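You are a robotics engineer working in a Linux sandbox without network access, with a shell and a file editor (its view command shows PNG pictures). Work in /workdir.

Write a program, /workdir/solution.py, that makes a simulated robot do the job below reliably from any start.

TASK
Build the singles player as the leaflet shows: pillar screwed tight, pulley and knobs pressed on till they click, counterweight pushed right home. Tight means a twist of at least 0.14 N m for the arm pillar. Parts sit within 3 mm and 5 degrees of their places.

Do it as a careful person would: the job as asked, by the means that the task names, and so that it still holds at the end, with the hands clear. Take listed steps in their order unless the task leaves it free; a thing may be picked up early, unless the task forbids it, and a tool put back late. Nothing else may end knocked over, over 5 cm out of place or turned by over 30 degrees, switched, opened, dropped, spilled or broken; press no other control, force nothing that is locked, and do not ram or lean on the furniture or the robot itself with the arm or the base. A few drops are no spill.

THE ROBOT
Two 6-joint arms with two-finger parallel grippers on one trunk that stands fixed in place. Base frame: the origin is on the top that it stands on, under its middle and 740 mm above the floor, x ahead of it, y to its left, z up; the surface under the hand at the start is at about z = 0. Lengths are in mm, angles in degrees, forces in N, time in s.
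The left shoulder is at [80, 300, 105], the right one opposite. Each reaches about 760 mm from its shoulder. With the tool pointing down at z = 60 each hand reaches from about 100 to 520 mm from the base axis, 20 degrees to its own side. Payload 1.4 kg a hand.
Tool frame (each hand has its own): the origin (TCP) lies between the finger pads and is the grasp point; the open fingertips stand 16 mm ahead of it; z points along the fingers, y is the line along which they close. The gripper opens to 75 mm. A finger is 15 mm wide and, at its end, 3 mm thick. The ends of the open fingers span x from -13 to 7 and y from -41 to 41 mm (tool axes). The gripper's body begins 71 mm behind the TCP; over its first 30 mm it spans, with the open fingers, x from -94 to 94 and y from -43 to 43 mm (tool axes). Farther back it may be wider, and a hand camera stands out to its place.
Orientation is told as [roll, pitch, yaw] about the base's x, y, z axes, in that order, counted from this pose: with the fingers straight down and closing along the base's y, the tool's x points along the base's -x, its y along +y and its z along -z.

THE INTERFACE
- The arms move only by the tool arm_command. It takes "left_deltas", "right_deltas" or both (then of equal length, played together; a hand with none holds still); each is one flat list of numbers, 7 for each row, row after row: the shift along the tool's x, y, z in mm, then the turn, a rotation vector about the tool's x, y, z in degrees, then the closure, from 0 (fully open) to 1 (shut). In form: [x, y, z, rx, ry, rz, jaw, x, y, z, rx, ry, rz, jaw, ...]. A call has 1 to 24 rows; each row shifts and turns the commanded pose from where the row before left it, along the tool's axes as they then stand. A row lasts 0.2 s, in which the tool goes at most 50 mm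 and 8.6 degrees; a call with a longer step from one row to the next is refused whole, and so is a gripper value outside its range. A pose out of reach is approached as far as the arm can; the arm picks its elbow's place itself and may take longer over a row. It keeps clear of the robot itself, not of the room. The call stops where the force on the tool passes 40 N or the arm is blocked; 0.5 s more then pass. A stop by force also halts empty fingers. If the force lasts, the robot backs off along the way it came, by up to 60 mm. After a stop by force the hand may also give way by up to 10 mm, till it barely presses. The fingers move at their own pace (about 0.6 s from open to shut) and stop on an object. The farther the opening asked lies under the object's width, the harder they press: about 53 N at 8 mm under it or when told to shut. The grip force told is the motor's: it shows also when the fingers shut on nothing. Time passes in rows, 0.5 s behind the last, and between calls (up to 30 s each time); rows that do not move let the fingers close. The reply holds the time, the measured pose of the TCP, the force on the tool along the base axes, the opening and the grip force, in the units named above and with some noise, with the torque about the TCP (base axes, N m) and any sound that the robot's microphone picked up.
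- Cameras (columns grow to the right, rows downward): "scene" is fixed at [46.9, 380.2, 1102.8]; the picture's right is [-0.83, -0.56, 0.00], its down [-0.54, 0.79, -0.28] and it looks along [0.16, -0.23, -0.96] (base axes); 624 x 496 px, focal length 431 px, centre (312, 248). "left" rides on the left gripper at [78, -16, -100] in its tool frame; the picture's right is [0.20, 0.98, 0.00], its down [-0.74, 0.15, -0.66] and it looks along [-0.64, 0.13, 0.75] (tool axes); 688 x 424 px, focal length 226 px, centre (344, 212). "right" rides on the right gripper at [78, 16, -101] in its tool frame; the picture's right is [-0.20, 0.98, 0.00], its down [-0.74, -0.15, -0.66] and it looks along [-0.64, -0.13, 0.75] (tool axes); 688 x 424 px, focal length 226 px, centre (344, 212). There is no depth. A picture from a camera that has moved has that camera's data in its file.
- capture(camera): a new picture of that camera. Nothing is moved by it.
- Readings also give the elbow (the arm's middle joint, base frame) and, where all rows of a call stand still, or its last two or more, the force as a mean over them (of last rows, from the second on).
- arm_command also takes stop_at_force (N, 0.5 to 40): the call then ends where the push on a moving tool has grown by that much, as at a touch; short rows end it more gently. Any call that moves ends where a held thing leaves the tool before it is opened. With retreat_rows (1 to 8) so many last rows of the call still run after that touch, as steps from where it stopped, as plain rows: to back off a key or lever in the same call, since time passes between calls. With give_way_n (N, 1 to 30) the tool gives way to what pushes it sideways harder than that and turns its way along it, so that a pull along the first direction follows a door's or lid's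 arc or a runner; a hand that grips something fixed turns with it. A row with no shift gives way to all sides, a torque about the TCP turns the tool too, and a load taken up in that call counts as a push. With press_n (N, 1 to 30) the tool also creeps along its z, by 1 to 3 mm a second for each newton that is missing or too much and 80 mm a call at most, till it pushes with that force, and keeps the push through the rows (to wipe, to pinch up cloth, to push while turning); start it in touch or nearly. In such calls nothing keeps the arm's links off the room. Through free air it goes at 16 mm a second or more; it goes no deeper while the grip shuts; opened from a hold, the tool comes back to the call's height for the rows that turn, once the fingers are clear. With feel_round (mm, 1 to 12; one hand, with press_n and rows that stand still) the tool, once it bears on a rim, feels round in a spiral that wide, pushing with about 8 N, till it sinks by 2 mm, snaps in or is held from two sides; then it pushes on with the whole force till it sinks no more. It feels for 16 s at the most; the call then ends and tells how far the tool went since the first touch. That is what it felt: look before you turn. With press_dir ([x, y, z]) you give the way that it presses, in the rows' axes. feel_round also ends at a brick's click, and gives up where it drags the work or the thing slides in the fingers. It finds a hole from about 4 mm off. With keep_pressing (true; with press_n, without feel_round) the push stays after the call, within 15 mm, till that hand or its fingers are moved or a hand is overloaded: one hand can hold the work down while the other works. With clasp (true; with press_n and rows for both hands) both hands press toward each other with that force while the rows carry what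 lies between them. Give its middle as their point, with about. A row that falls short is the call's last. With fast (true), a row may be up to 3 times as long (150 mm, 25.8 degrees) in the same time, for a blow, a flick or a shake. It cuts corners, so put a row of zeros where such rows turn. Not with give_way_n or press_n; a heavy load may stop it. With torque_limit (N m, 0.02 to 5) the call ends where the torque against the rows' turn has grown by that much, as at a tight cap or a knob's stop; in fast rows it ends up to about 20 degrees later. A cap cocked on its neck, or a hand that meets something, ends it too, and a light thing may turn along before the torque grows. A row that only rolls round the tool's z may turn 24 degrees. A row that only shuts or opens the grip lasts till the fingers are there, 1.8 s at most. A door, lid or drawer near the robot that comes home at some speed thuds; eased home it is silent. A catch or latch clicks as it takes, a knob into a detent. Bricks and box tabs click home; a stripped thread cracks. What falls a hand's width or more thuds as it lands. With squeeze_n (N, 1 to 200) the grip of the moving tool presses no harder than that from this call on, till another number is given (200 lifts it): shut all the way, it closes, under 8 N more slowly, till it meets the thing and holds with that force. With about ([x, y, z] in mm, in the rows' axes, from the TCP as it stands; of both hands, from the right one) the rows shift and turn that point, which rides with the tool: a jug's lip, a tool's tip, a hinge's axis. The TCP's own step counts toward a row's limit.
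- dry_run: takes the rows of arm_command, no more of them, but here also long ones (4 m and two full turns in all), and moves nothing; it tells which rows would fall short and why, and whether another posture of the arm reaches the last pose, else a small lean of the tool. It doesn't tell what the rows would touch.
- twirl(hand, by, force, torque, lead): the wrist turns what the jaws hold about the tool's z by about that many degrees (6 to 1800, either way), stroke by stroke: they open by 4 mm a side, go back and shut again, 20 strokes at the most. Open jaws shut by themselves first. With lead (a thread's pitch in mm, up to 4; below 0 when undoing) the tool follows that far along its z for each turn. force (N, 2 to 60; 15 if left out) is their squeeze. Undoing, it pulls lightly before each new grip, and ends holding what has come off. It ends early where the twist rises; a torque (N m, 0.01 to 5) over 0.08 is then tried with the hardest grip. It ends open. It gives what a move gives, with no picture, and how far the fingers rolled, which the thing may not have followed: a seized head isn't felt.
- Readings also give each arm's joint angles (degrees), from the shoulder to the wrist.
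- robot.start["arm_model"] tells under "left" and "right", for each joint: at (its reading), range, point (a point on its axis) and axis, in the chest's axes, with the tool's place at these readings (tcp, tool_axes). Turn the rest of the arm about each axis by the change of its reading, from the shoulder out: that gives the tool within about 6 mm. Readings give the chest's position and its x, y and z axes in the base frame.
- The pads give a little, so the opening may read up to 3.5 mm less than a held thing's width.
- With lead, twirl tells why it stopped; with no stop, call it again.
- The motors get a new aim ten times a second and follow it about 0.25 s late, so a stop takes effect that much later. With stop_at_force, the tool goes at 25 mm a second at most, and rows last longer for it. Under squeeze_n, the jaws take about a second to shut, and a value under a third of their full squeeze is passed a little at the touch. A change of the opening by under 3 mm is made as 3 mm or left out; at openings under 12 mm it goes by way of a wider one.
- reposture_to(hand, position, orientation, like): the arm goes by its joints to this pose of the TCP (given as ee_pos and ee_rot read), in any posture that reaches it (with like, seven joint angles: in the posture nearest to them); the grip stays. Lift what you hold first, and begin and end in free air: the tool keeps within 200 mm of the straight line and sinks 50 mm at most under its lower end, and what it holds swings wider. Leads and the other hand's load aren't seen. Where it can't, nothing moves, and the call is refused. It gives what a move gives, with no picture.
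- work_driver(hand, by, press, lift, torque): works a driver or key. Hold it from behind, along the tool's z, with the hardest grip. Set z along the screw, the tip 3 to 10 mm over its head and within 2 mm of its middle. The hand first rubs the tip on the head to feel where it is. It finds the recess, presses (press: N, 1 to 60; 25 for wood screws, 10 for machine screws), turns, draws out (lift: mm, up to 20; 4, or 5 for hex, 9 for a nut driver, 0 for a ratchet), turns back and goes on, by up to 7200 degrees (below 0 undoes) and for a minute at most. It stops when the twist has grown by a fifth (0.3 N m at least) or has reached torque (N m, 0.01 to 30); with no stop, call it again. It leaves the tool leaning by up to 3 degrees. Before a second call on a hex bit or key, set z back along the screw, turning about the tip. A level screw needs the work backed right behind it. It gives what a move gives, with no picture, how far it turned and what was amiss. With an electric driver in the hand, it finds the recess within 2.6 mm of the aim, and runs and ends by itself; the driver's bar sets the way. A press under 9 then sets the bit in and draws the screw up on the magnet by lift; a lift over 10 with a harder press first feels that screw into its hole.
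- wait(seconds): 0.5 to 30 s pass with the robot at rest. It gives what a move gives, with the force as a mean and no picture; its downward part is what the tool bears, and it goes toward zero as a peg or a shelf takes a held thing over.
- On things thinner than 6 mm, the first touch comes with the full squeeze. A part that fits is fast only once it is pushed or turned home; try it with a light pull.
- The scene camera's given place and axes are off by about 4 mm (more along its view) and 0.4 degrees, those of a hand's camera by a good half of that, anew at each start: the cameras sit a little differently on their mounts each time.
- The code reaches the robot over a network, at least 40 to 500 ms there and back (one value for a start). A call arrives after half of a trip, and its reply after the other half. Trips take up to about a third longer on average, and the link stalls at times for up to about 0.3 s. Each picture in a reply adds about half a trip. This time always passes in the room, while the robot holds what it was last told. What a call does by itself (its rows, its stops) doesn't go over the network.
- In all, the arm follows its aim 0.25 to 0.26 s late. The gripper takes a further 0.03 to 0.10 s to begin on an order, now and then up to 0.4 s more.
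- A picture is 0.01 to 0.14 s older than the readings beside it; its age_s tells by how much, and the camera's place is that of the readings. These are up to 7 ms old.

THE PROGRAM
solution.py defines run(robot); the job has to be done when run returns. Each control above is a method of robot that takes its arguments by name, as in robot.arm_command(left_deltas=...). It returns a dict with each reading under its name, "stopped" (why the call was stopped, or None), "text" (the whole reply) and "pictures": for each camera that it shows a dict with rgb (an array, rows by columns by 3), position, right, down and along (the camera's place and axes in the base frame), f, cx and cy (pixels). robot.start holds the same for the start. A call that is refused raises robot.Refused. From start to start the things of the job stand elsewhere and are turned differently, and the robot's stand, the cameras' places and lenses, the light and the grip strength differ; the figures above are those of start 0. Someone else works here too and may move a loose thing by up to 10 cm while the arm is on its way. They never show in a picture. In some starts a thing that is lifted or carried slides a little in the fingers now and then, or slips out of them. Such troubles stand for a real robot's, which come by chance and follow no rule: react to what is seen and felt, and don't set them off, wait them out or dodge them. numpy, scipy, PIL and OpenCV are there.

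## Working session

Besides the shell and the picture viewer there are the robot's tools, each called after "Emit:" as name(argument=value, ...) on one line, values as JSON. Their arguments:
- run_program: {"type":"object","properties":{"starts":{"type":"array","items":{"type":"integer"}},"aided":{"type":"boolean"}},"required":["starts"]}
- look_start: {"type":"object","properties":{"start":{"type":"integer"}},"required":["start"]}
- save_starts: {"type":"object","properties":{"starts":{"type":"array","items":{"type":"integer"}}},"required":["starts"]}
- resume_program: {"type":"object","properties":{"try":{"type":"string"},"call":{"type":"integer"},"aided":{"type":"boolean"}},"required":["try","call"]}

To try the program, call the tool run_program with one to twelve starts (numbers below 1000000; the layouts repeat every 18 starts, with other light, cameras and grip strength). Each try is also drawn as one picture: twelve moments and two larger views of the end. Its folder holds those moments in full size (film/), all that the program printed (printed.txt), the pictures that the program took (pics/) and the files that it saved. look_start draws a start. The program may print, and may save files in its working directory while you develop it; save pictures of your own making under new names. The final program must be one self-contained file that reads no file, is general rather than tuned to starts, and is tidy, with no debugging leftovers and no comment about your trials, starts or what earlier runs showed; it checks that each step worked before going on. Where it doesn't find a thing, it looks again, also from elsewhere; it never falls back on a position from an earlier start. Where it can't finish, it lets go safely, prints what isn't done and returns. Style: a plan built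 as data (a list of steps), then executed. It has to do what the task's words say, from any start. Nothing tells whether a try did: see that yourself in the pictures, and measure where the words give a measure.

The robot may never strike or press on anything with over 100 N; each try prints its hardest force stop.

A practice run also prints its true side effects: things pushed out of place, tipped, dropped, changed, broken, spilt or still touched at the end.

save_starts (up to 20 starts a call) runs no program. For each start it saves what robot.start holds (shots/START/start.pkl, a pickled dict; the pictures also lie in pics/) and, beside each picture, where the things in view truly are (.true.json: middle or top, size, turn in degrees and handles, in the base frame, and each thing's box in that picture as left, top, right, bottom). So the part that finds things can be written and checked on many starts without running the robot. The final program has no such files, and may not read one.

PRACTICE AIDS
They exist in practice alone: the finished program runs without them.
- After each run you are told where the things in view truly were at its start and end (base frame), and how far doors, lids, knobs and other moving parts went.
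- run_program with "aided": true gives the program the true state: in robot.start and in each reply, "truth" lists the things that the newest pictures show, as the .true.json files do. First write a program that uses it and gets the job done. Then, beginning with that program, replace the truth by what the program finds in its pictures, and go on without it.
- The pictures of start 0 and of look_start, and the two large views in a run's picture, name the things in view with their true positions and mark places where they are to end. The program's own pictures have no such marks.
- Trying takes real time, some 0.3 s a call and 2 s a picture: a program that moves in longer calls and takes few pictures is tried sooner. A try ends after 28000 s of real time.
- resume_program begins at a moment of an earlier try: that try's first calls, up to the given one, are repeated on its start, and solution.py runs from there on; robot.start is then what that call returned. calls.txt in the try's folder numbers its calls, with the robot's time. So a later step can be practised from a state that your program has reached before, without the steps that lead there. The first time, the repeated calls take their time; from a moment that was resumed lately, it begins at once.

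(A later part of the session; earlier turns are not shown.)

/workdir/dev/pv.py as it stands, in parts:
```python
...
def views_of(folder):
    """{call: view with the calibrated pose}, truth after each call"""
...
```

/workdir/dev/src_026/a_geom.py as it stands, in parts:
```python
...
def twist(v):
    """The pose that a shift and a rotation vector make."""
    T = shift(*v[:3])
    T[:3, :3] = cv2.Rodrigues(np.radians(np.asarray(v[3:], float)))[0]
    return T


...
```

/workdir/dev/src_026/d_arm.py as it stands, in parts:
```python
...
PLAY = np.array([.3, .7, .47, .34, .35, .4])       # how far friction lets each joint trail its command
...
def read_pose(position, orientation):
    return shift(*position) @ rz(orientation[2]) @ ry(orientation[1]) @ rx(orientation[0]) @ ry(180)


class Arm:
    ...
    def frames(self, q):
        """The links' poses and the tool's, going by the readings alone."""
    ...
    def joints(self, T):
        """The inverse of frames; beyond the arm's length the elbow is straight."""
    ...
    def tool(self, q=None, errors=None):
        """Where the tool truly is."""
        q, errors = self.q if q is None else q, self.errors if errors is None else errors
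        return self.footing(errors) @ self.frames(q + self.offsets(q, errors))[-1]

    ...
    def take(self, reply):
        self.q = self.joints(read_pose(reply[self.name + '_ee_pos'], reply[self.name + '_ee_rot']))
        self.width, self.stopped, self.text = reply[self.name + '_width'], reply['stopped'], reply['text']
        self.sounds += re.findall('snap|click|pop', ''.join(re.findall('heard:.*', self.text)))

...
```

```bash
cd /workdir/dev && export OMP_NUM_THREADS=1 OPENBLAS_NUM_THREADS=1 && for s in 122:speed 117:speed 120:volume 129:volume 119:motor; do r=026_start${s%:*}; a=$(grep -n "plan ${s#*:}" ../runs/$r/log.txt | head -1 | cut -d: -f1); echo "== $r"; tail -n +$a ../runs/$r/log.txt | awk '/enter/{print;exit}1' | grep -v "study\|grasp\|seat sup" | cut -c1-170; done
```

```text
== 026_start122
[588 t903] plan speed knob left final cost [0.2 0.1] q [49. 47. 61. 53. 89.  4.] [-10.  22.  91.  47.  88.   1.]
[596 t914]   held sup 0.73 102 slid [-1.   0.5 -1.1  0.   0.   0. ] 
[599 t919]   held sup 0.7 101 slid [-0.6  0.6 -1.6  0.   0.   0. ]  TRUE rel[ 5.6 -1.  22. ] yaw 67.0 tilt 0
    [604] creep 13.5 False short 16.4 lateral [ 0.  -0.2  0. ] rot [ 0.2  0.2 -0.2]
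[605 t924]   held sup 0.69 102 slid [-0.4  0.5 -1.9  0.   0.   0. ]  TRUE rel[ 0.7  0.  18. ] yaw 68.0 tilt 1
    [608] creep 6.5 False short 16.8 lateral [0.  0.1 0. ] rot [0.9 0.3 0.1]
   [610] arm_command press_n=8 feel_round=9 : the left tool went since the first touch: [-0.3, 0.2, -1.1] | heard: snap | stopped in row 3 (left hand): it sank and bears 
    [613] push 4 short -1.0 miss [-1.1  0.5  2.3 -0.1  0.3  0.5] f [-6.1, -0.2, 4.9] snap
[613 t939] enter -1.0 of 9
== 026_start117
[622 t926] plan speed knob right final cost [0.1 0.3] q [ -7.  15. 110.  33.  87.  -6.] [67. 44. 55. 59. 91.  7.]
[634 t943]   held sup 0.79 103 slid [0.  0.  0.8 0.  0.  0. ] 
[638 t950]   held sup 0.7 103 slid [-0.2  0.   1.1  0.   0.   0. ]  TRUE rel[-3.8  0.3 24. ] yaw 60.0 tilt 1
    [641] creep 13.5 True short 14.0 lateral [ 0.4  0.2 -0.2] rot [-1.   0.8  0. ]
[642 t954]   held sup 0.74 103 slid [-0.3 -0.1  1.3  0.   0.   0. ]  TRUE rel[-0.8 -1.7 13. ] yaw 61.0 tilt 1
    [645] creep 6.5 False short 13.8 lateral [0.  0.1 0. ] rot [-0.2  0.5 -0.1]
   [647] arm_command press_n=8 feel_round=9 : the right tool went since the first touch: [-0.2, -1.3, -8.2] | stopped in row 3 (right hand): it sank and bears again, or i
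    [650] push 4 short 1.3 miss [ 1.   1.7 -1.1  0.  -0.6 -0.1] f [-1.3, -2.8, 2.9]
[650 t964] enter 1.3 of 9
== 026_start120
[881 t1241] plan volume knob right final cost [0.  0.1] q [ 12.  -3. 129.  36.  88.   0.] [66. 36. 68. 57. 90.  8.]
[898 t1266]   held sup 0.67 154 slid [ 0.3 -0.6 -0.3  0.   0.   0. ] 
[901 t1272]   held sup 0.6 154 slid [ 0.5 -0.6 -0.9  0.   0.   0. ]  TRUE rel[ 2.  -4.9 19. ] yaw 171.0 tilt 1
    [907] creep 13.5 False short 17.1 lateral [-0.4  0.6  0.1] rot [ 1.1 -0.1 -0.1]
[908 t1279]   held sup 0.64 155 slid [ 0.7 -0.5 -0.9  0.   0.   0. ]  TRUE rel[-1.  -0.9 18. ] yaw 171.0 tilt 1
    [920] creep 6.5 False short 13.6 lateral [ 0.6  1.2 -0.2] rot [ 0.6  0.2 -0.3]
   [922] arm_command press_n=8 feel_round=9 : the right tool went since the first touch: [0.8, -1.1, -10.0] | heard: snap | stopped in row 3 (right hand): it sank and bea
    [925] push 4 short -0.1 miss [ 0.9 -0.9  0.6 -0.1  0.1  0.5] f [-1.4, 0.1, 4.3] snap
[925 t1308] enter -0.1 of 9
== 026_start129
[1406 t2185] plan volume knob right final cost [0.5 0.4] q [-16. -13. 141.  43.  54. -71.] [68. 40. 68. 35. 84. -5.]
[1420 t2206]   held sup 0.77 148 slid [ 0.8 -0.6 -0.9  0.   0.   0. ] 
[1424 t2215]   held sup 0.74 149 slid [ 1.2 -0.6 -1.5  0.   0.   0. ]  TRUE rel[-6.9  3.6 18. ] yaw 119.0 tilt 1
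[1424 t2215] TROUBLE volume knob the plinth is not where it was
[1451 t2275]   held sup 0.78 150 slid [ 1.5 -0.5 -1.8  0.   0.   0. ] 
    [1455] push 3 short 1.2 miss [-1.   0.  -0.5  0.  -0.1  0.2] f [-3.4, 0.2, 10.7]
[1460 t2285] plan volume knob right final cost [0.5 0.6] q [-14. -13. 141.  42.  54. -69.] [ 64.  47.  54.  49.  65. -34.]
[1472 t2300]   held sup 0.78 144 slid [ 0.6 -0.5 -1.2  0.   0.   0. ] 
[1476 t2308]   held sup 0.66 144 slid [ 0.9 -0.5 -1.6  0.   0.   0. ]  TRUE rel[-9.1  4.1 24. ] yaw 148.0 tilt 0
    [1485] creep 13.5 False short 25.2 lateral [ 0.1 -1.  -0.1] rot [-0.2 -0.6  0.3]
[1486 t2318]   held sup 0.68 144 slid [ 1.1 -0.5 -1.9  0.   0.   0. ]  TRUE rel[ 0.1  0.1 27. ] yaw 148.0 tilt 1
    [1495] creep 6.5 False short 25.2 lateral [-0.1 -0.4  0.1] rot [-0.1 -0.6 -0.3]
   [1497] arm_command press_n=8 feel_round=9 : the right tool went since the first touch: [-0.2, 0.2, -0.4]
    [1500] push 4 short -0.5 miss [-1.1  2.6  2.3  0.3 -0.4 -0.3] f [-2.1, -4.7, 2.7]
[1500 t2352] enter -0.5 of 9
== 026_start119
[209 t349] plan motor pulley right final cost [0. 0.] q [67. 29. 90. 49. 92.  6.] [-5. 19. 95. 54. 92.  5.]
[220 t364]   held sup 0.75 71 slid [-0.7 -0.5 -0.2  0.   0.   0. ] 
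[223 t370]   held sup 0.78 71 slid [-0.7 -0.4 -0.2  0.   0.   0. ]  TRUE rel[-3.5 -1.7 23. ] yaw 33.0 tilt 1
    [226] creep 15.0 True short 14.4 lateral [ 0.4 -0.3 -0.1] rot [ 0.1  0.2 -0.2]
[227 t374]   held sup 0.79 71 slid [-0.6 -0.4 -0.3  0.   0.   0. ]  TRUE rel[ 0.4 -1.  15. ] yaw 33.0 tilt 0
    [230] creep 8.0 False short 14.4 lateral [-0.6 -0.1  0.2] rot [0.1 0.  0.1]
   [232] arm_command press_n=8 feel_round=9 : the right tool went since the first touch: [0.6, 0.0, -0.1]
    [235] push 4 short 1.0 miss [-0.7  1.2 -0.2 -0.1 -0.3  0.1] f [-1.6, -0.7, 8.5]
[235 t400] enter 1.0 of 10.5
```

```bash
cd /workdir/dev && export OMP_NUM_THREADS=1 OPENBLAS_NUM_THREADS=1 && cat > tj.py <<'EOF'
"""joint-level trace: tj.py RUN n0 n1 (lead = commanded - reached, per joint)"""
from pv import *
run,n0,n1=sys.argv[1],int(sys.argv[2]),int(sys.argv[3])
c,get,out,d=views_of(run)
for a in c.arms: a.take(d['start']);a.aim=a.frames(a.q)[-1]
for i,(n,k,r,p) in enumerate(d['log']):
    N=i+1+d['n0']
    if 't' not in r: continue
    for a in c.arms:
        q0=a.q;T0=a.tool();a.take(r)
        if n=='arm_command' and a.name+'_deltas' in k:
            for row in np.array(k[a.name+'_deltas']).reshape(-1,7): a.aim=a.aim@twist(row[:6])
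            if r['stopped']: a.aim=a.frames(a.q)[-1]
            if n0<=N<=n1: print(N,'lead0/PLAY',((a.joints(a.aim)-q0)/PLAY).round(1),'lead/PLAY',((a.joints(a.aim)-a.q)/PLAY).round(1),'dq',(a.q-q0).round(2),'dx',(a.tool()-T0)[:3,3].round(1),'f',r[a.name+'_force'])
        elif n=='reposture_to' and k['hand']==a.name: a.aim=read_pose(k['position'],k['orientation'])
EOF
python3 tj.py 026_start122 599 609; echo; python3 tj.py 026_start117 638 646; echo;  python3 tj.py 026_start119 223 231; echo; python3 tj.py 026_start129 1476 1496
```

```text
600 lead0/PLAY [ 3.3  3.1 -4.4  0.8  1.1  1.1] lead/PLAY [ 2.3  2.4 -4.5  2.3  1.1  0.9] dq [ 0.29  0.45  0.06 -0.52  0.03  0.08] dx [ 2.  -1.8 -3. ] f [-3.3, 0.4, -1.3]
601 lead0/PLAY [ 1.4  3.2 -5.8  1.3 -0.2  1.4] lead/PLAY [ 1.8  1.7 -3.   0.9  0.1  0.9] dq [-0.11  1.03 -1.28  0.14 -0.13  0.18] dx [ 4.9  1.1 -0.7] f [-3.9, 0.6, -1.9]
602 lead0/PLAY [ 1.4  1.3 -2.6  3.1 -0.2  1.5] lead/PLAY [ 1.2  1.3 -2.8  2.6 -0.7  1. ] dq [ 0.08 -0.05  0.08  0.16  0.15  0.17] dx [-1.  -0.4 -0.2] f [-2.1, 0.1, -0.8]
603 lead0/PLAY [ 1.2  1.3 -2.6  3.6 -0.7 -0.2] lead/PLAY [ 1.   1.4 -2.9  3.1 -0.6 -0.1] dq [ 0.06 -0.13  0.15  0.18 -0.02 -0.03] dx [-1.3 -0.7 -0. ] f [2.3, 1.0, 0.0]
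604 lead0/PLAY [ 1.   1.8 -2.6  1.3 -0.6 -0.2] lead/PLAY [ 1.   1.6 -2.4  1.  -0.6 -0.2] dq [-0.    0.1  -0.11  0.11 -0.   -0.  ] dx [ 0.   0.  -0.2] f [-0.8, 0.7, -0.9]
606 lead0/PLAY [ 1.   1.3 -2.4  1.  -3.1 -0.2] lead/PLAY [ 1.   1.2 -2.1  0.5 -2.  -0.4] dq [-0.02  0.04 -0.13  0.17 -0.38  0.07] dx [ 0.  -1.   0.2] f [-7.0, -1.2, -2.8]
607 lead0/PLAY [ 1.   1.6 -2.1 -0.2 -2.7 -0.4] lead/PLAY [ 0.6  1.6 -2.3  0.2 -2.5 -0.4] dq [ 0.14 -0.04  0.1  -0.16 -0.09  0.03] dx [ 0.4 -1.2 -0.1] f [-2.2, 0.1, 0.3]
608 lead0/PLAY [ 0.6  2.  -2.3  0.3 -1.2 -2. ] lead/PLAY [ 0.7  1.9 -2.1  0.2 -1.2 -1.2] dq [-0.03  0.08 -0.09  0.03 -0.01 -0.32] dx [ 0.2  0.5 -0.1] f [-1.2, 0.5, -0.1]
609 lead0/PLAY [ 0.7  1.8 -2.1  0.2 -1.2 -1.2] lead/PLAY [ 0.6  1.8 -2.2  0.2 -1.3 -1.4] dq [ 0.02 -0.01  0.01 -0.01  0.04  0.11] dx [ 0.  -0.1  0. ] f [-1.1, 0.0, 1.1]

639 lead0/PLAY [-1.4 -2.9  9.3 -9.2  1.2 -2.1] lead/PLAY [-0.1 -2.6  3.9 -4.3  1.4 -1. ] dq [-0.38 -0.27  2.55 -1.68 -0.05 -0.42] dx [ 2.6 -3.3 -9.6] f [3.0, 8.8, 2.0]
640 lead0/PLAY [-0.1 -1.4  2.3 -2.6 -2.4 -1. ] lead/PLAY [ 0.2 -1.4  1.9 -2.5 -0.5 -0.9] dq [-0.08 -0.    0.17 -0.04 -0.65 -0.07] dx [-1.2 -0.  -0.8] f [1.0, 3.1, 1.1]
641 lead0/PLAY [ 0.2 -1.4  1.9 -2.5 -1.3 -0.9] lead/PLAY [ 0.3 -1.5  1.8 -2.4  0.2 -0.8] dq [-0.04  0.02  0.08 -0.05 -0.52 -0.03] dx [-1.1  0.4 -0.5] f [-1.3, -0.7, -1.9]
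643 lead0/PLAY [ 0.3 -1.4  1.8 -2.4  2.7 -0.8] lead/PLAY [ 0.3 -1.4  1.8 -2.4  1.  -0.8] dq [-0.01 -0.03 -0.02  0.02  0.6  -0.01] dx [ 1.7 -0.7  0.3] f [-2.1, -2.3, -2.0]
644 lead0/PLAY [ 0.3 -1.4  3.3 -4.2  0.6 -1.9] lead/PLAY [ 0.5 -1.4  3.2 -3.8  1.  -0.8] dq [-0.04  0.    0.03 -0.14 -0.15 -0.42] dx [ 0.4  0.3 -0.1] f [-0.9, 0.4, 0.7]
645 lead0/PLAY [ 0.5 -1.4  4.  -4.8  0.6 -0.8] lead/PLAY [ 0.3 -1.3  3.7 -4.4  0.2 -1. ] dq [ 0.06 -0.08  0.13 -0.14  0.13  0.05] dx [-0.1  0.2  0.1] f [0.7, 4.5, 1.0]
646 lead0/PLAY [ 0.3 -1.3  2.8 -3.1  0.2 -1. ] lead/PLAY [ 0.1 -1.3  2.8 -3.1  0.2 -1. ] dq [ 0.04 -0.01  0.02 -0.01  0.01  0.03] dx [-0.3  0.1 -0. ] f [0.0, 1.0, 0.1]

224 lead0/PLAY [ 1.5 -1.4  3.4 -2.9  1.5 -0.3] lead/PLAY [ 1.  -1.2  0.8 -1.   1.4 -0.2] dq [ 0.13 -0.1   1.25 -0.64  0.05 -0.06] dx [-3.1  0.9 -5. ] f [3.2, -0.1, 0.6]
225 lead0/PLAY [ 0.8 -0.4  1.6 -2.1  1.9  0.1] lead/PLAY [ 0.3 -0.5  0.8 -0.6  1.  -0. ] dq [ 0.14  0.05  0.37 -0.5   0.32  0.04] dx [ 0.3  0.  -1.9] f [3.1, -0.4, 2.1]
226 lead0/PLAY [ 0.3 -0.4  1.  -0.6  1.6  0.1] lead/PLAY [ 0.9 -0.4  0.4 -0.3  2.   0.3] dq [-0.19 -0.01  0.31 -0.11 -0.13 -0.09] dx [-1.1 -0.9 -1.3] f [2.6, 0.5, 0.7]
228 lead0/PLAY [ 0.8 -0.4  0.3 -0.3  0.8  2.2] lead/PLAY [ 0.2 -0.4  0.3 -0.6  0.6  1.3] dq [ 0.17  0.01 -0.02  0.12  0.06  0.37] dx [-0.3  1.2 -0. ] f [-3.0, -0.2, -1.6]
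229 lead0/PLAY [ 0.2 -0.4  0.8 -2.1  0.6 -0.9] lead/PLAY [ 0.4 -0.4  0.8 -1.5  0.7 -0.2] dq [-0.05 -0.01  0.01 -0.21 -0.03 -0.25] dx [ 0.8 -0.5  0.1] f [0.1, -0.4, -0.4]
230 lead0/PLAY [ 0.4 -0.4  1.6 -2.8  0.7  0.1] lead/PLAY [ 0.5 -0.4  1.4 -2.1  0.6 -0.1] dq [-0.03 -0.02  0.08 -0.25  0.03  0.06] dx [ 0.7 -0.3 -0.1] f [2.7, 0.2, 0.9]
231 lead0/PLAY [ 0.5 -0.4  0.8 -1.3  0.6 -0.1] lead/PLAY [ 0.3 -0.4  0.8 -1.3  0.6  0.1] dq [ 0.05 -0.01  0.01 -0.   -0.01 -0.05] dx [-0.   0.3 -0. ] f [1.7, 0.0, 0.7]

1477 lead0/PLAY [ 2.6 -2.   5.  -6.1  2.4  2.1] lead/PLAY [ 1.2 -2.1  4.7 -3.8  2.3  1.1] dq [ 0.42  0.05  0.15 -0.77  0.05  0.4 ] dx [-2.8  3.6 -0.3] f [4.0, 5.7, 2.2]
1478 lead0/PLAY [ 2.8 -1.5  2.4 -1.3  3.4  2.4] lead/PLAY [ 1.1 -1.5  2.3 -0.9  2.8  1.3] dq [ 0.51 -0.    0.08 -0.13  0.23  0.43] dx [-4.2  1.7 -0.5] f [2.4, 3.6, 1.7]
1479 lead0/PLAY [-0.2 -1.5  3.1 -0.9  3.4 -0.2] lead/PLAY [ 0.3 -1.5  3.1 -2.7  2.2 -0.1] dq [-0.16  0.01 -0.01  0.61  0.42 -0.04] dx [ 1.6 -3.  -1.2] f [-0.5, -1.9, -1.2]
1480 lead0/PLAY [-0.2 -1.5  3.9 -5.  -2.  -0.2] lead/PLAY [-0.3 -1.3  3.5 -2.6  0.7 -0.2] dq [ 0.04 -0.13  0.21 -0.82 -0.95 -0.02] dx [-1.8  3.2  1.9] f [5.2, 7.6, 3.2]
1481 lead0/PLAY [-0.3 -1.3  2.4 -1.3  2.5  1. ] lead/PLAY [ 0.2 -1.4  2.8 -1.5  2.5  0.9] dq [-0.16  0.09 -0.16  0.05  0.02  0.04] dx [ 1.6 -0.3  0. ] f [1.8, 2.0, 0.2]
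1482 lead0/PLAY [-0.2 -1.4  3.  -1.3  1.2  2. ] lead/PLAY [-0.1 -1.4  2.9 -2.3  1.6  1.6] dq [-0.04 -0.05  0.07  0.32 -0.13  0.14] dx [-0.7 -1.4 -0.3] f [-1.7, -0.8, -0.8]
1483 lead0/PLAY [-0.2 -1.4  3.3 -3.3  1.2  2.2] lead/PLAY [-0.3 -1.3  3.4 -1.8  0.8  0.4] dq [ 0.03 -0.   -0.02 -0.52  0.15  0.71] dx [0.5 1.7 0.8] f [-0.7, -1.0, 0.1]
1484 lead0/PLAY [-0.3 -1.3  2.4  0.8  0.8 -2. ] lead/PLAY [-0.3 -1.3  2.7 -1.5  1.1 -0.8] dq [-0.   -0.01 -0.15  0.78 -0.1  -0.48] dx [-1.  -2.1 -0.1] f [-4.9, -7.0, -2.6]
1485 lead0/PLAY [-0.3 -1.3  3.2 -3.   1.1 -0.8] lead/PLAY [-0.1 -1.6  4.1 -2.6  1.2 -0.6] dq [-0.06  0.16 -0.4  -0.12 -0.04 -0.07] dx [1.2 1.4 1. ] f [1.6, 3.8, 1.5]
1487 lead0/PLAY [-0.2 -1.5  2.4 -1.3  3.  -0.6] lead/PLAY [ 0.1 -1.5  4.8 -3.7  2.6 -0.2] dq [-0.09 -0.02 -1.11  0.8   0.11 -0.17] dx [1.4 0.1 5.4] f [-4.6, -5.5, -2.5]
1488 lead0/PLAY [-0.2 -1.5  5.1 -1.3  3.1  0.3] lead/PLAY [-0.1 -1.3  3.  -0.7  2.2  0.3] dq [-0.04 -0.1   0.97 -0.19  0.31  0.02] dx [ 0.2 -2.5 -4.7] f [2.6, 5.1, 0.8]
1489 lead0/PLAY [-0.2 -1.3  3.6 -3.2 -0.8 -0.2] lead/PLAY [-0.2 -1.6  4.4 -4.1 -0.2 -0.3] dq [-0.    0.23 -0.38  0.29 -0.2   0.01] dx [-0.5  0.2 -0.2] f [-2.3, -3.1, -2.0]
1490 lead0/PLAY [-0.2 -1.5  5.  -5.8 -0.5 -0.3] lead/PLAY [-0.2 -1.3  3.4 -1.9 -0.  -0.3] dq [-0.   -0.12  0.77 -1.32 -0.15  0.02] dx [ 0.8  2.4 -1.3] f [3.3, 4.6, 1.9]
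1491 lead0/PLAY [-0.2 -1.3  2.4  0.8  0.2 -0.3] lead/PLAY [-0.3 -1.3  2.4  0.2 -0.  -0.4] dq [ 0.02 -0.   -0.01  0.21  0.09  0.02] dx [-0.3 -0.7 -0.3] f [-0.5, 0.5, -0.9]
1492 lead0/PLAY [-0.3 -1.3  3.1 -0.3  0.2 -2. ] lead/PLAY [-0.3 -1.4  3.3 -1.4  0.5 -1. ] dq [ 0.01  0.06 -0.07  0.38 -0.11 -0.37] dx [-0.7 -0.9 -0.6] f [-2.0, -2.9, -0.9]
1493 lead0/PLAY [-0.3 -1.4  4.1 -3.   0.5 -1. ] lead/PLAY [-0.4 -1.4  4.1 -2.8  0.3 -0.7] dq [ 0.02 -0.03  0.03 -0.05  0.08 -0.13] dx [0.2 0.1 0.1] f [-2.2, -4.4, -1.6]
1494 lead0/PLAY [-0.4 -1.4  4.9 -4.1  0.3 -0.7] lead/PLAY [-0.5 -1.3  4.9 -4.1  0.3 -0.8] dq [ 0.03 -0.    0.01 -0.02  0.01  0.02] dx [-0.2  0.1 -0. ] f [-1.3, -2.6, -0.3]
1495 lead0/PLAY [-0.5 -1.3  5.8 -5.4  0.3 -0.8] lead/PLAY [-0.3 -1.3  5.5 -4.5  0.3 -0.7] dq [-0.05 -0.05  0.13 -0.32 -0.02 -0.02] dx [0.8 0.6 0.2] f [0.4, 1.4, 1.1]
1496 lead0/PLAY [-0.3 -1.3  2.9 -1.8  0.3 -0.7] lead/PLAY [-0.2 -1.3  3.2 -2.3  0.6 -0.6] dq [-0.01  0.02 -0.11  0.16 -0.09 -0.04] dx [-0.2 -0.2  0.3] f [-2.4, -4.0, -2.4]
```

```bash
cd /workdir; wc -l src/*; cat build.sh; cat src/h_job.py
```

```text
   277 src/a_geom.py
   142 src/b_kit.py
   204 src/c_sight.py
   314 src/d_arm.py
   300 src/e_cell.py
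   249 src/f_find.py
   246 src/g_plan.py
   456 src/h_job.py
  2188 total
#!/bin/bash
# usage: build.sh [dev add-on files]
cd /workdir; cat src/[a-z]_*.py > dev/sol.py; cat dev/sol.py "$@" > solution.py; cat dev/sol.py dev/hook.py > dev/solh.py; python3 -m py_compile solution.py; wc -l dev/sol.py


# ---------------------------------------------------------------- taking parts and fitting them

THREAD = 1080.      # how far the pillar turns till it is down


def lined_up(part, X, goal):
    """Of all the poses in which the part would look as at `goal`, the one nearest to X."""
    if part.two_faced and X[:3, 2] @ goal[:3, 2] < 0:
        goal = goal @ shift(z=2 * part.solids[0].middle[2]) @ rx(180)
    M = inv(goal) @ X
    yaw = heading((M[0, 0] + M[1, 1], M[1, 0] - M[0, 1]))
    return goal @ rz(np.round(yaw * part.folds / 360) * 360 / part.folds if part.folds else yaw)


def offset(part, X, goal):
    """How the part at X is shifted and turned from the goal, along the goal's axes."""
    return untwist(inv(goal) @ lined_up(part, goal, X))


class Builder(Finder):
    def __init__(self, robot):
        super().__init__(robot)
        self.taken = None       # the hold on the part in hand, as it was when the fingers shut
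        self.held = None        # that hold as last seen
        self.fast = False       # whether the present step's part is known to be tight, or to go no further
        self.last_at = None     # where that part was last
        self.shunned = []       # poses of the tool at which something went wrong

    @property
    def clicked(self):
        return self.sounds[-1:] in (['snap'], ['click'])

    @property
    def swung(self):
        """Whether the part in hand has turned in the fingers by more than the hand can safely make up for."""
        return norm(untwist(inv(self.taken.grip) @ self.held.grip)[3:]) > 25

    # Looking closely

    def inspect(self, view, part, screens=()):
        """Measures how the part sits in the fingers; it takes plain evidence to believe that it has slid or swung."""
        T = self.held.arm.tool(view.q)

        def refit(X, spread, about=T, rounds=COARSE, swell=.005):
            return fit([view], part.solids, X, spread, about, rounds, screens, swell)

        def better(old, new, by):
            return new if new.support * min(1, 1.1 * new.count / max(old.count, 1)) > old.support + by else old

        was = T @ inv(self.held.grip)
        seen = refit(was, (2, 1, 2, .1, .1, .1), T, COARSE if self.held is self.taken else COARSE[4:], .022)
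        if part is TONE_ARM:        # the fingers hold its round pivot, so they don't set its turn
            for yaw in (0, -7, 7):
                seen = better(seen, refit(was @ rz(yaw), (1.5, 1.5, 1.5, 1, 1, 4), was), .01)
            was = seen.pose
        seen = better(seen, refit(was, (8, 1.5, 8, .1, .1, .1)), .05)
        pivot = shift(*part.middle(inv(self.taken.grip)))
        starts = [seen.pose] + [T @ shift(z=slide) @ pivot @ ry(swing) @ inv(self.taken.grip @ pivot)
                                for slide in (0, 7) for swing in range(-60, 61, 20) if seen.support < .52]
        seen = better(seen, max((refit(X, (6, 1.5, 6, 2, 8, 2)) for X in starts), key=SUPPORT), .1)
        if seen.support < .25:
            raise Trouble(f'the {part.name} is not to be seen in the fingers')
        self.held = replace(self.held, grip=inv(seen.pose) @ T)
        return seen

    def sight_seat(self, view, step, screens):
        """The step's seat as this picture tells it. What has play is no guide to it, unless it bears the seat."""
        model, screens = list(PLINTH), list(screens)
        for done in self.built:
            solids = done.part.solids
            steady = len(solids) - done.part.swinging * ((done.part, step.part) != (TONE_ARM, WEIGHT))
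            model += placed(solids[:steady], done.seat)
            screens += [solid.grown(2) for solid in placed(solids[steady:], self.plinth @ done.seat)]
        about = self.plinth @ shift(*step.seat[:3, 3])
        seen = fit([view], model, self.plinth, (5, 5, 4, 1, 1, 1.5), about, screens=screens)
        if seen.support < .52:
            seen = max(seen, *(fit([view], model, shift(*way * 9) @ self.plinth, (6, 6, 4, 1, 1, 4), about, screens=screens)
                               for way in circle(1, 0, 6)), key=SUPPORT)
        if seen.support < .42:
            raise Adrift('the plinth is not where it was')
        if norm(move(seen.pose @ inv(self.plinth), about[:3, 3])[:2] - about[:2, 3]) > 3.5:
            self.plinth = levelled(seen.pose, PLINTH_TOP)
        return seen.pose @ step.seat

    def sight_both(self, step):
        """Sees the part in hand and its seat in one picture. Gives the tool's pose that would seat it, and the seat."""
        arm, part = self.held.arm, step.part
        view = self.look(arm)
        self.inspect(view, part, placed(PLINTH, self.plinth) + self.assembly())
        seat = self.sight_seat(view, step, placed(self.load(part), arm.tool()))
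        return self.aim_for(part, seat), seat

    def check(self, step, arm):
        """Looks at the part on its post or in its socket. Gives its pose and its seat's."""
        part, view = step.part, self.look(arm)
        seat = self.sight_seat(view, step, placed(part.solids, self.loose[part]))
        screens = placed(PLINTH[:1] + placed(self.assembly(), inv(self.plinth)), seat @ inv(step.seat))
        finds = []
        for short in np.arange(0, step.travel, 4):
            seen = fit([view], part.solids, seat @ shift(z=short), (.8, .8, 4, 1, 1, 3), seat @ shift(z=short),
                       screens=screens, swell=.01)
            possible = offset(part, seen.pose, seat)[2] > -5
            finds.append(Find(self.rated([view], part, seen, screens) * possible, seen.pose, seen.support))
        merit, X, _ = max(finds, key=MERIT)
        if merit < .42:
            raise Astray(f'the {part.name} is not in its place')
        self.loose[part] = self.plinth @ step.seat @ inv(seat) @ X
        return X, seat

    # Taking and putting

    def load(self, part):
        return placed(part.solids, inv(self.held.grip))

    def aim_for(self, part, X):
        """The tool's pose that brings the held part to X, or to a pose as good."""
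        arm, grip = self.held.arm, self.held.grip
        return lined_up(part, arm.tool() @ inv(grip), X) @ grip

    def proud(self, part):
        """How far the fingertips reach below the held part: it is let go that far above its seat."""
        T = self.held.arm.tool()
        return np.clip(part.lowest(T @ inv(self.held.grip)) - move(T, FINGER)[:, 2].min() + 1, 0, 4)

    def reach(self, arm, T, load=()):
        q = arm.solve(T, .5)
        if q is None:
            raise Trouble(f'the {arm.name} arm cannot reach there')
        self.park(self.other(arm))
        self.travel(arm, q, load)

    def hover(self, hold, height=HOVER):
        """Brings the open hand over a hold."""
        hold.arm.jaw = hold.opening
        self.reach(hold.arm, shift(z=height) @ hold.tool)

    def descend(self, arm, goal):
        """Lowers the open fingers round a part."""
        arm.glide(shift(z=12) @ goal, 12)
        arm.glide(goal, 5)
        if arm.tool()[2, 3] - goal[2, 3] > 4:
            raise Trouble('the fingers have come down on something')
        arm.settle(goal, 1.3)

    def withdraw(self, arm, height=HOVER):
        """Lifts the hand straight up, as far as it can; at the end of its reach it draws in as it rises."""
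        paths = (arm.straight(shift(z=height * share) @ arm.tool(), step=12) for share in (1, .7, .4))
        return arm.drive(next(filter(None, paths), None) or joint_path(arm, [arm.q, raised(arm, arm.q, height)], 12, 3))

    def grasp(self, part, hold):
        arm = hold.arm
        self.descend(arm, hold.tool)
        miss = untwist(inv(hold.tool) @ arm.tool())
        arm.grip(0, squeeze_n=200)
        if not -5 < arm.width - hold.width < 2.5:
            raise Trouble(f'the {part.name} is not rightly between the fingers')
        self.taken = self.held = replace(hold, grip=hold.grip @ shift(miss[0], 0, miss[2]))
        del self.loose[part]

    def side_views(self, part, hold):
        """A picture with the hand turned aside, if the part lies where one picture can't tell its height and slant."""
        arm, X = hold.arm, hold.pose
        for angle in () if self.lies_low(part, X) and self.off_edge(part, X, 3) else (50, -50):
            q = arm.solve(shift(z=HOVER + 15) @ hold.tool @ rz(angle))
            if q is not None and self.room(arm, q, self.obstacles(arm, parked=True), 10) >= 10:
                with suppress(Trouble):
                    self.reach(arm, arm.tool(q))
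                    return [self.look(arm)]
        return []

    def pick(self, part, hold):
        """Takes the part up, unless a close look shows that it lies otherwise than was planned for."""
        arm, views = hold.arm, self.side_views(part, hold)
        self.hover(hold)
        self.study([*views, self.look(arm)], part)
        change = offset(part, self.loose[part], hold.pose)
        if norm(change[:3]) > 9 or norm(change[3:]) > 11:
            return False
        self.grasp(part, replace(hold, pose=hold.pose @ twist(change)))
        if not self.withdraw(arm):
            raise Trouble(f'the {part.name} did not come up')
        self.inspect(self.look(arm), part)
        return True

    def let_go(self, part, X):
        """Opens the fingers and draws the hand back, leaving the part at X."""
        arm, width = self.held.arm, self.held.width
        self.loose[part], self.taken, self.held = X, None, None
        arm.grip(width + SLACK)
        self.withdraw(arm)

    def put_down(self, part, hold):
        arm = hold.arm
        self.reach(arm, shift(z=HOVER) @ hold.tool, self.load(part))
        self.inspect(self.look(arm), part)
        goal = self.aim_for(part, hold.pose)
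        if self.swung or not arm.straight(shift(z=6) @ goal) or arm.solve(goal) is None:
            goal = hold.tool
        arm.glide(shift(z=6) @ goal, 12)
        arm.settle(shift(z=6) @ goal, 1.5)
        arm.push(goal, -UP, 3, 3)
        arm.ease()
        X = arm.tool() @ inv(self.held.grip)
        self.let_go(part, self.laid(part, untilted(squared(part, X) if X[2, 2] < .7 else X), part.middle(X)))
        self.study([self.look(arm)], part)

    # Fitting

    def offer(self, step, aside):
        """Brings the part to just short of where it first touches. Gives the tool's goal and the way to it."""
        arm = self.held.arm
        goal, seat = self.sight_both(step)
        if self.swung:
            raise Trouble(f'the {step.part.name} has swung in the fingers')
        way, aside = -seat[:3, 2], shift(*seat[:3, :2] @ aside)
        arm.glide(shift(*-way * (step.travel + 8.5)) @ aside @ goal, 6)
        arm.creep(aside @ goal, way, step.travel + 4.5)
        return aside @ self.sight_both(step)[0], way

    def enter(self, step, goal, way):
        """Lets the part find its post or socket under a light push. Gives how far it stays short of its seat."""
        arm = self.held.arm
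        free = arm.creep(goal, way, step.travel - 2.5)
        if step.how == 'squeeze':       # turning the hand now would shake the weight off the tube's end
            if free:
                arm.creep(goal, way, step.stiff + 1.5)
            arm.push(shift(*(goal - arm.tool())[:3, 3] - way * (step.stiff - 3)) @ arm.tool(), way, 3.5)
            arm.ease()
            return (self.sight_both(step)[0] - arm.tool())[:3, 3] @ way
        short = arm.push(goal, way, 4) if free else step.travel
        if short > (step.travel + step.stiff) / 2:
            arm.ease()
            arm.send([arm.aim] * 3, press_n=8, press_dir=(way @ arm.tool()[:3, :3]).tolist(), feel_round=9)
            arm.recentre()
            short = arm.push(goal, way, 4)
        return short

    def press(self, step, goal, way):
        """Pushes the part home. Gives how far it stays short."""
        return 0. if self.clicked else self.held.arm.push(goal, way, step.force, 9 if step.how == 'click' else 2)

    def insert(self, step):
        """Sets the part in hand, which is near its seat, on its post or into its socket and lets it go."""
        arm, part = self.held.arm, step.part
        for aside in ((0, 0), (0, 0), (0, 1.5), (0, -1.5), (1.5, 0), (-1.5, 0)):
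            goal, way = self.offer(step, aside)
            short = self.enter(step, goal, way)
            entered = short < (step.travel + step.stiff + self.proud(part)) / 2 and arm.off_line(goal, way) < 7
            if entered and (step.how in ('press', 'click') or step.how == 'slip' and short > 1.5):
                short = self.press(step, goal, way)
                entered = short < (4 + self.proud(part) if step.how == 'slip' else step.travel - 4)
            arm.ease()
            if entered and arm.off_line(goal, way) < 9:
                return self.let_go(part, self.plinth @ step.seat @ shift(z=max(short, 0)))
            arm.glide(shift(*-way * (step.travel + 8 - short)) @ arm.tool(), 4, 0 * way)
        raise Trouble(f'the {part.name} does not go on')

    def reseat(self, step):
        """Takes hold of a part that is not quite in its seat, and pushes it home or sets it on anew."""
        part, hold = step.part, self.seating(step)
        self.hover(hold, step.travel + STANDOFF)
        X, seat = self.check(step, hold.arm)
        self.grasp(part, replace(hold, pose=lined_up(part, hold.pose, X)))
        _, _, short, _, _, yaw = offset(part, X, seat)
        askew = part is TONE_ARM and abs(yaw) > 2.5       # its tube lies on the rest or beside it
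        if not askew:
            short = self.press(step, self.aim_for(part, seat), -seat[:3, 2])
            hold.arm.ease()
        self.fast = short < 1 and not askew
        if askew or step.how == 'slip' and short > 2 + self.proud(part) or step.how == 'click' and not self.clicked:
            self.withdraw(hold.arm, step.travel + 8 - max(short, 0))
            return self.insert(step)
        self.let_go(part, self.plinth @ step.seat @ shift(z=max(short, 0)))

    def stroke(self, hold, seat, span, squeeze, torque, pace):
        """Grips the pillar and turns it by the span, or till the twist rises by that torque. Gives how far it got."""
        arm = hold.arm
        arc = [arm.solve(seat @ rz(-angle) @ hold.grip, .3) for angle in np.linspace(0, span, int(span / pace) + 1)]
        if any(q is None for q in arc):
            raise Trouble(f'the {arm.name} arm cannot turn there')
        arm.settle(seat @ hold.grip, 1.5)
        arm.grip(0, squeeze_n=squeeze)
        if abs(arm.width - hold.width + 1) > 4:
            raise Trouble('the pillar is not between the fingers')
        stopped = not arm.drive(arc[1:], arm.strain_for(-3 * UP, arm.q), torque_limit=torque)
        back = np.argmin(norm(np.array(arc) - arm.q))
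        arm.ease()
        arm.grip(hold.width + 8, squeeze_n=200)
        arm.drive(arc[back::-1][::int(8 / pace)] + arc[:1])
        return back * span / (len(arc) - 1), stopped

    def screw(self, step):
        """Runs the pillar down with a light grip, tightens it with a firm one, and tries whether it is tight."""
        stroke = Planner(self, step).strokes()
        hold, span, turned, self.fast = stroke[0], 10 * (len(stroke) - 1), 0, False
        self.hover(hold, 24)
        seat = shift(z=3) @ self.check(step, hold.arm)[1]
        self.descend(hold.arm, seat @ hold.grip)
        while not self.fast and turned < 2 * THREAD:
            angle, stopped = self.stroke(hold, seat, span, 15, .1, 8)
            turned += max(angle, 30)
            if stopped or turned > THREAD + 60:
                turned += self.stroke(hold, seat, min(span, 45), 200, .3, 2.5)[0]
                angle, stopped = self.stroke(hold, seat, min(span, 25), 200, .17, 2.5)
                self.fast = stopped and angle < 15
        hold.arm.grip(hold.width + SLACK)
        self.withdraw(hold.arm)

    def squeeze(self, step):
        """Pushes the weight home between the fingers, the other one bearing on the tone arm's pivot."""
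        part = step.part
        planned = np.clip(offset(part, self.loose[part], self.plinth @ step.seat)[2], 0, step.travel - 2)
        hold = Planner(self, step, self.shunned).pinch(planned)
        arm = hold.arm
        self.hover(hold, 30)
        X, seat = self.check(step, arm)
        short, home = offset(part, X, seat)[2], PIVOT_TO_WEIGHT + WEIGHT_LENGTH

        def astride(gap):
            return seat @ shift(z=(gap + planned) / 2) @ hold.grip

        self.descend(arm, astride(short))
        for gap in np.linspace(short, 0, 5)[1:]:
            arm.jaw = home + gap - 2
            arm.glide(astride(gap), 3, np.zeros(3))
        arm.grip(0, squeeze_n=45)
        self.fast = abs(arm.width - home + 1.5) < 2.5
        arm.grip(home + SLACK, squeeze_n=200)
        self.withdraw(arm)

    # The course of a step

    def seating(self, step):
        planner = Planner(self, step, self.shunned)
        return planner.match(planner.seatings())[0]

    def on_post(self, step, X):
        miss = offset(step.part, X, self.plinth @ step.seat)
        return norm(miss[:2]) < 5 and -4 < miss[2] < step.travel + 1 and norm(miss[3:5]) < 8

    def bring(self, step):
        """Carries the part to its seat, or to where it can be taken in a way that suits the seat."""
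        part = step.part
        take, put, final = Planner(self, step, self.shunned).next_carry(self.loose[part])
        if not self.pick(part, take):
            return
        self.fast = False
        if final:
            self.reach(put.arm, put.pose @ shift(z=step.travel + STANDOFF) @ put.grip, self.load(part))
            self.insert(step)
        else:
            self.put_down(part, put)

    def finish(self, step):
        """Checks the part in its seat and does what it still needs. Tells whether it needed nothing."""
        part, place = step.part, step.part.middle(self.plinth @ step.seat)
        arm = min(self.arms, key=lambda arm: norm(arm.tool()[:3, 3] - place))
        if norm(arm.tool()[:3, 3] - place) > 110:
            hold = self.seating(step)
            arm = hold.arm
            self.hover(hold, max(HOVER, step.travel + STANDOFF))
        miss = offset(part, *self.check(step, arm))
        fast = self.clicked if step.how == 'click' else self.fast
        if abs(miss[5]) < 3.5 and (miss[2] < 3 if fast else miss[2] < 2 and step.how in ('slip', 'press')):
            return True
        {'screw': self.screw, 'squeeze': self.squeeze}.get(step.how, self.reseat)(step)
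        return False

    def recover(self, step, trouble):
        """Gets the hands free again after trouble; a part that is still held goes back to where it was."""
        part = step.part
        arm = max(self.arms, key=lambda arm: abs(arm.q - PARKED).max())
        if not isinstance(trouble, Astray):
            self.shunned.append(arm.tool())
        doubtful = len(self.shunned) > 1 and part in self.loose and not self.on_post(step, self.loose[part])
        if isinstance(trouble, Astray) or doubtful:
            self.loose.pop(part, None)
        if self.held and abs(arm.width - self.held.width) > 7:
            self.last_at, self.taken, self.held = arm.tool()[:3, 3], None, None
            if norm(self.last_at - (self.plinth @ step.seat)[:3, 3]) < 70:
                self.loose[part] = self.plinth @ step.seat
        if not self.held:
            arm.grip(max(arm.width + SLACK * SNUG, arm.jaw), squeeze_n=200)
        if arm.tool()[2, 3] < 140 and not self.withdraw(arm) and arm.stopped:
            raise Trouble(f'the {arm.name} arm was stopped as it drew back')
        if isinstance(trouble, Adrift):
            self.refind_plinth()
        if self.held:
            self.put_down(part, Planner(self, step).way_out(self.taken))

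    def advance(self, step):
        """Does the next thing that the step needs. Tells whether the step is done."""
        part = step.part
        if part not in self.loose:
            self.seek([part], self.last_at)
        if part not in self.loose:
            self.loose = {}
            self.seek([other for other in PARTS if all(other is not done.part for done in self.built)])
        if part not in self.loose:
            raise Astray(f'the {part.name} is nowhere to be seen')
        self.last_at = part.middle(self.loose[part])
        if self.on_post(step, self.loose[part]):
            return self.finish(step)
        self.bring(step)
        return False

    def carry_out(self, step):
        """Works at a step till it is done; it gives up after too much trouble, or the same trouble too often."""
        troubles, pending, self.fast, self.shunned, self.last_at = [], None, False, [], None
        self.sounds.clear()
        for _ in range(24):
            try:
                if pending:
                    self.recover(step, pending)
                    if troubles.count(str(pending)) > 3:
                        break
                pending = None
                if self.advance(step):
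                    del self.loose[step.part]
                    self.built.append(step)
                    return
            except Trouble as trouble:
                troubles, pending = [*troubles, str(trouble)], trouble
        raise Trouble(troubles[-1] if troubles else f'the {step.part.name} does not seat')

    def prepare(self):
        self.get_bearings()
        self.calibrate()
        self.seek(PARTS, known=self.views)

    def clear_hands(self):
        """Sets down what may still be held, and draws both arms back."""
        if self.held:
            arm = self.held.arm
            with suppress(Trouble):
                arm.push(shift(z=-arm.tool()[2, 3]) @ arm.tool(), -UP, 3)
            arm.grip(self.held.opening)
            self.withdraw(arm)
        for arm in self.arms:
            with suppress(Trouble):
                self.park(arm)


def run(robot):
    builder = Builder(robot)
    try:
        builder.prepare()
        for step in PLAN:
            builder.carry_out(step)
    except (Trouble, robot.Refused) as trouble:
        left = ', '.join(step.part.name for step in PLAN if step not in builder.built)
        print(f'Stopped, as {trouble}. Not fitted: {left}.')
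    if builder.leaflet is not None:
        builder.clear_hands()
```

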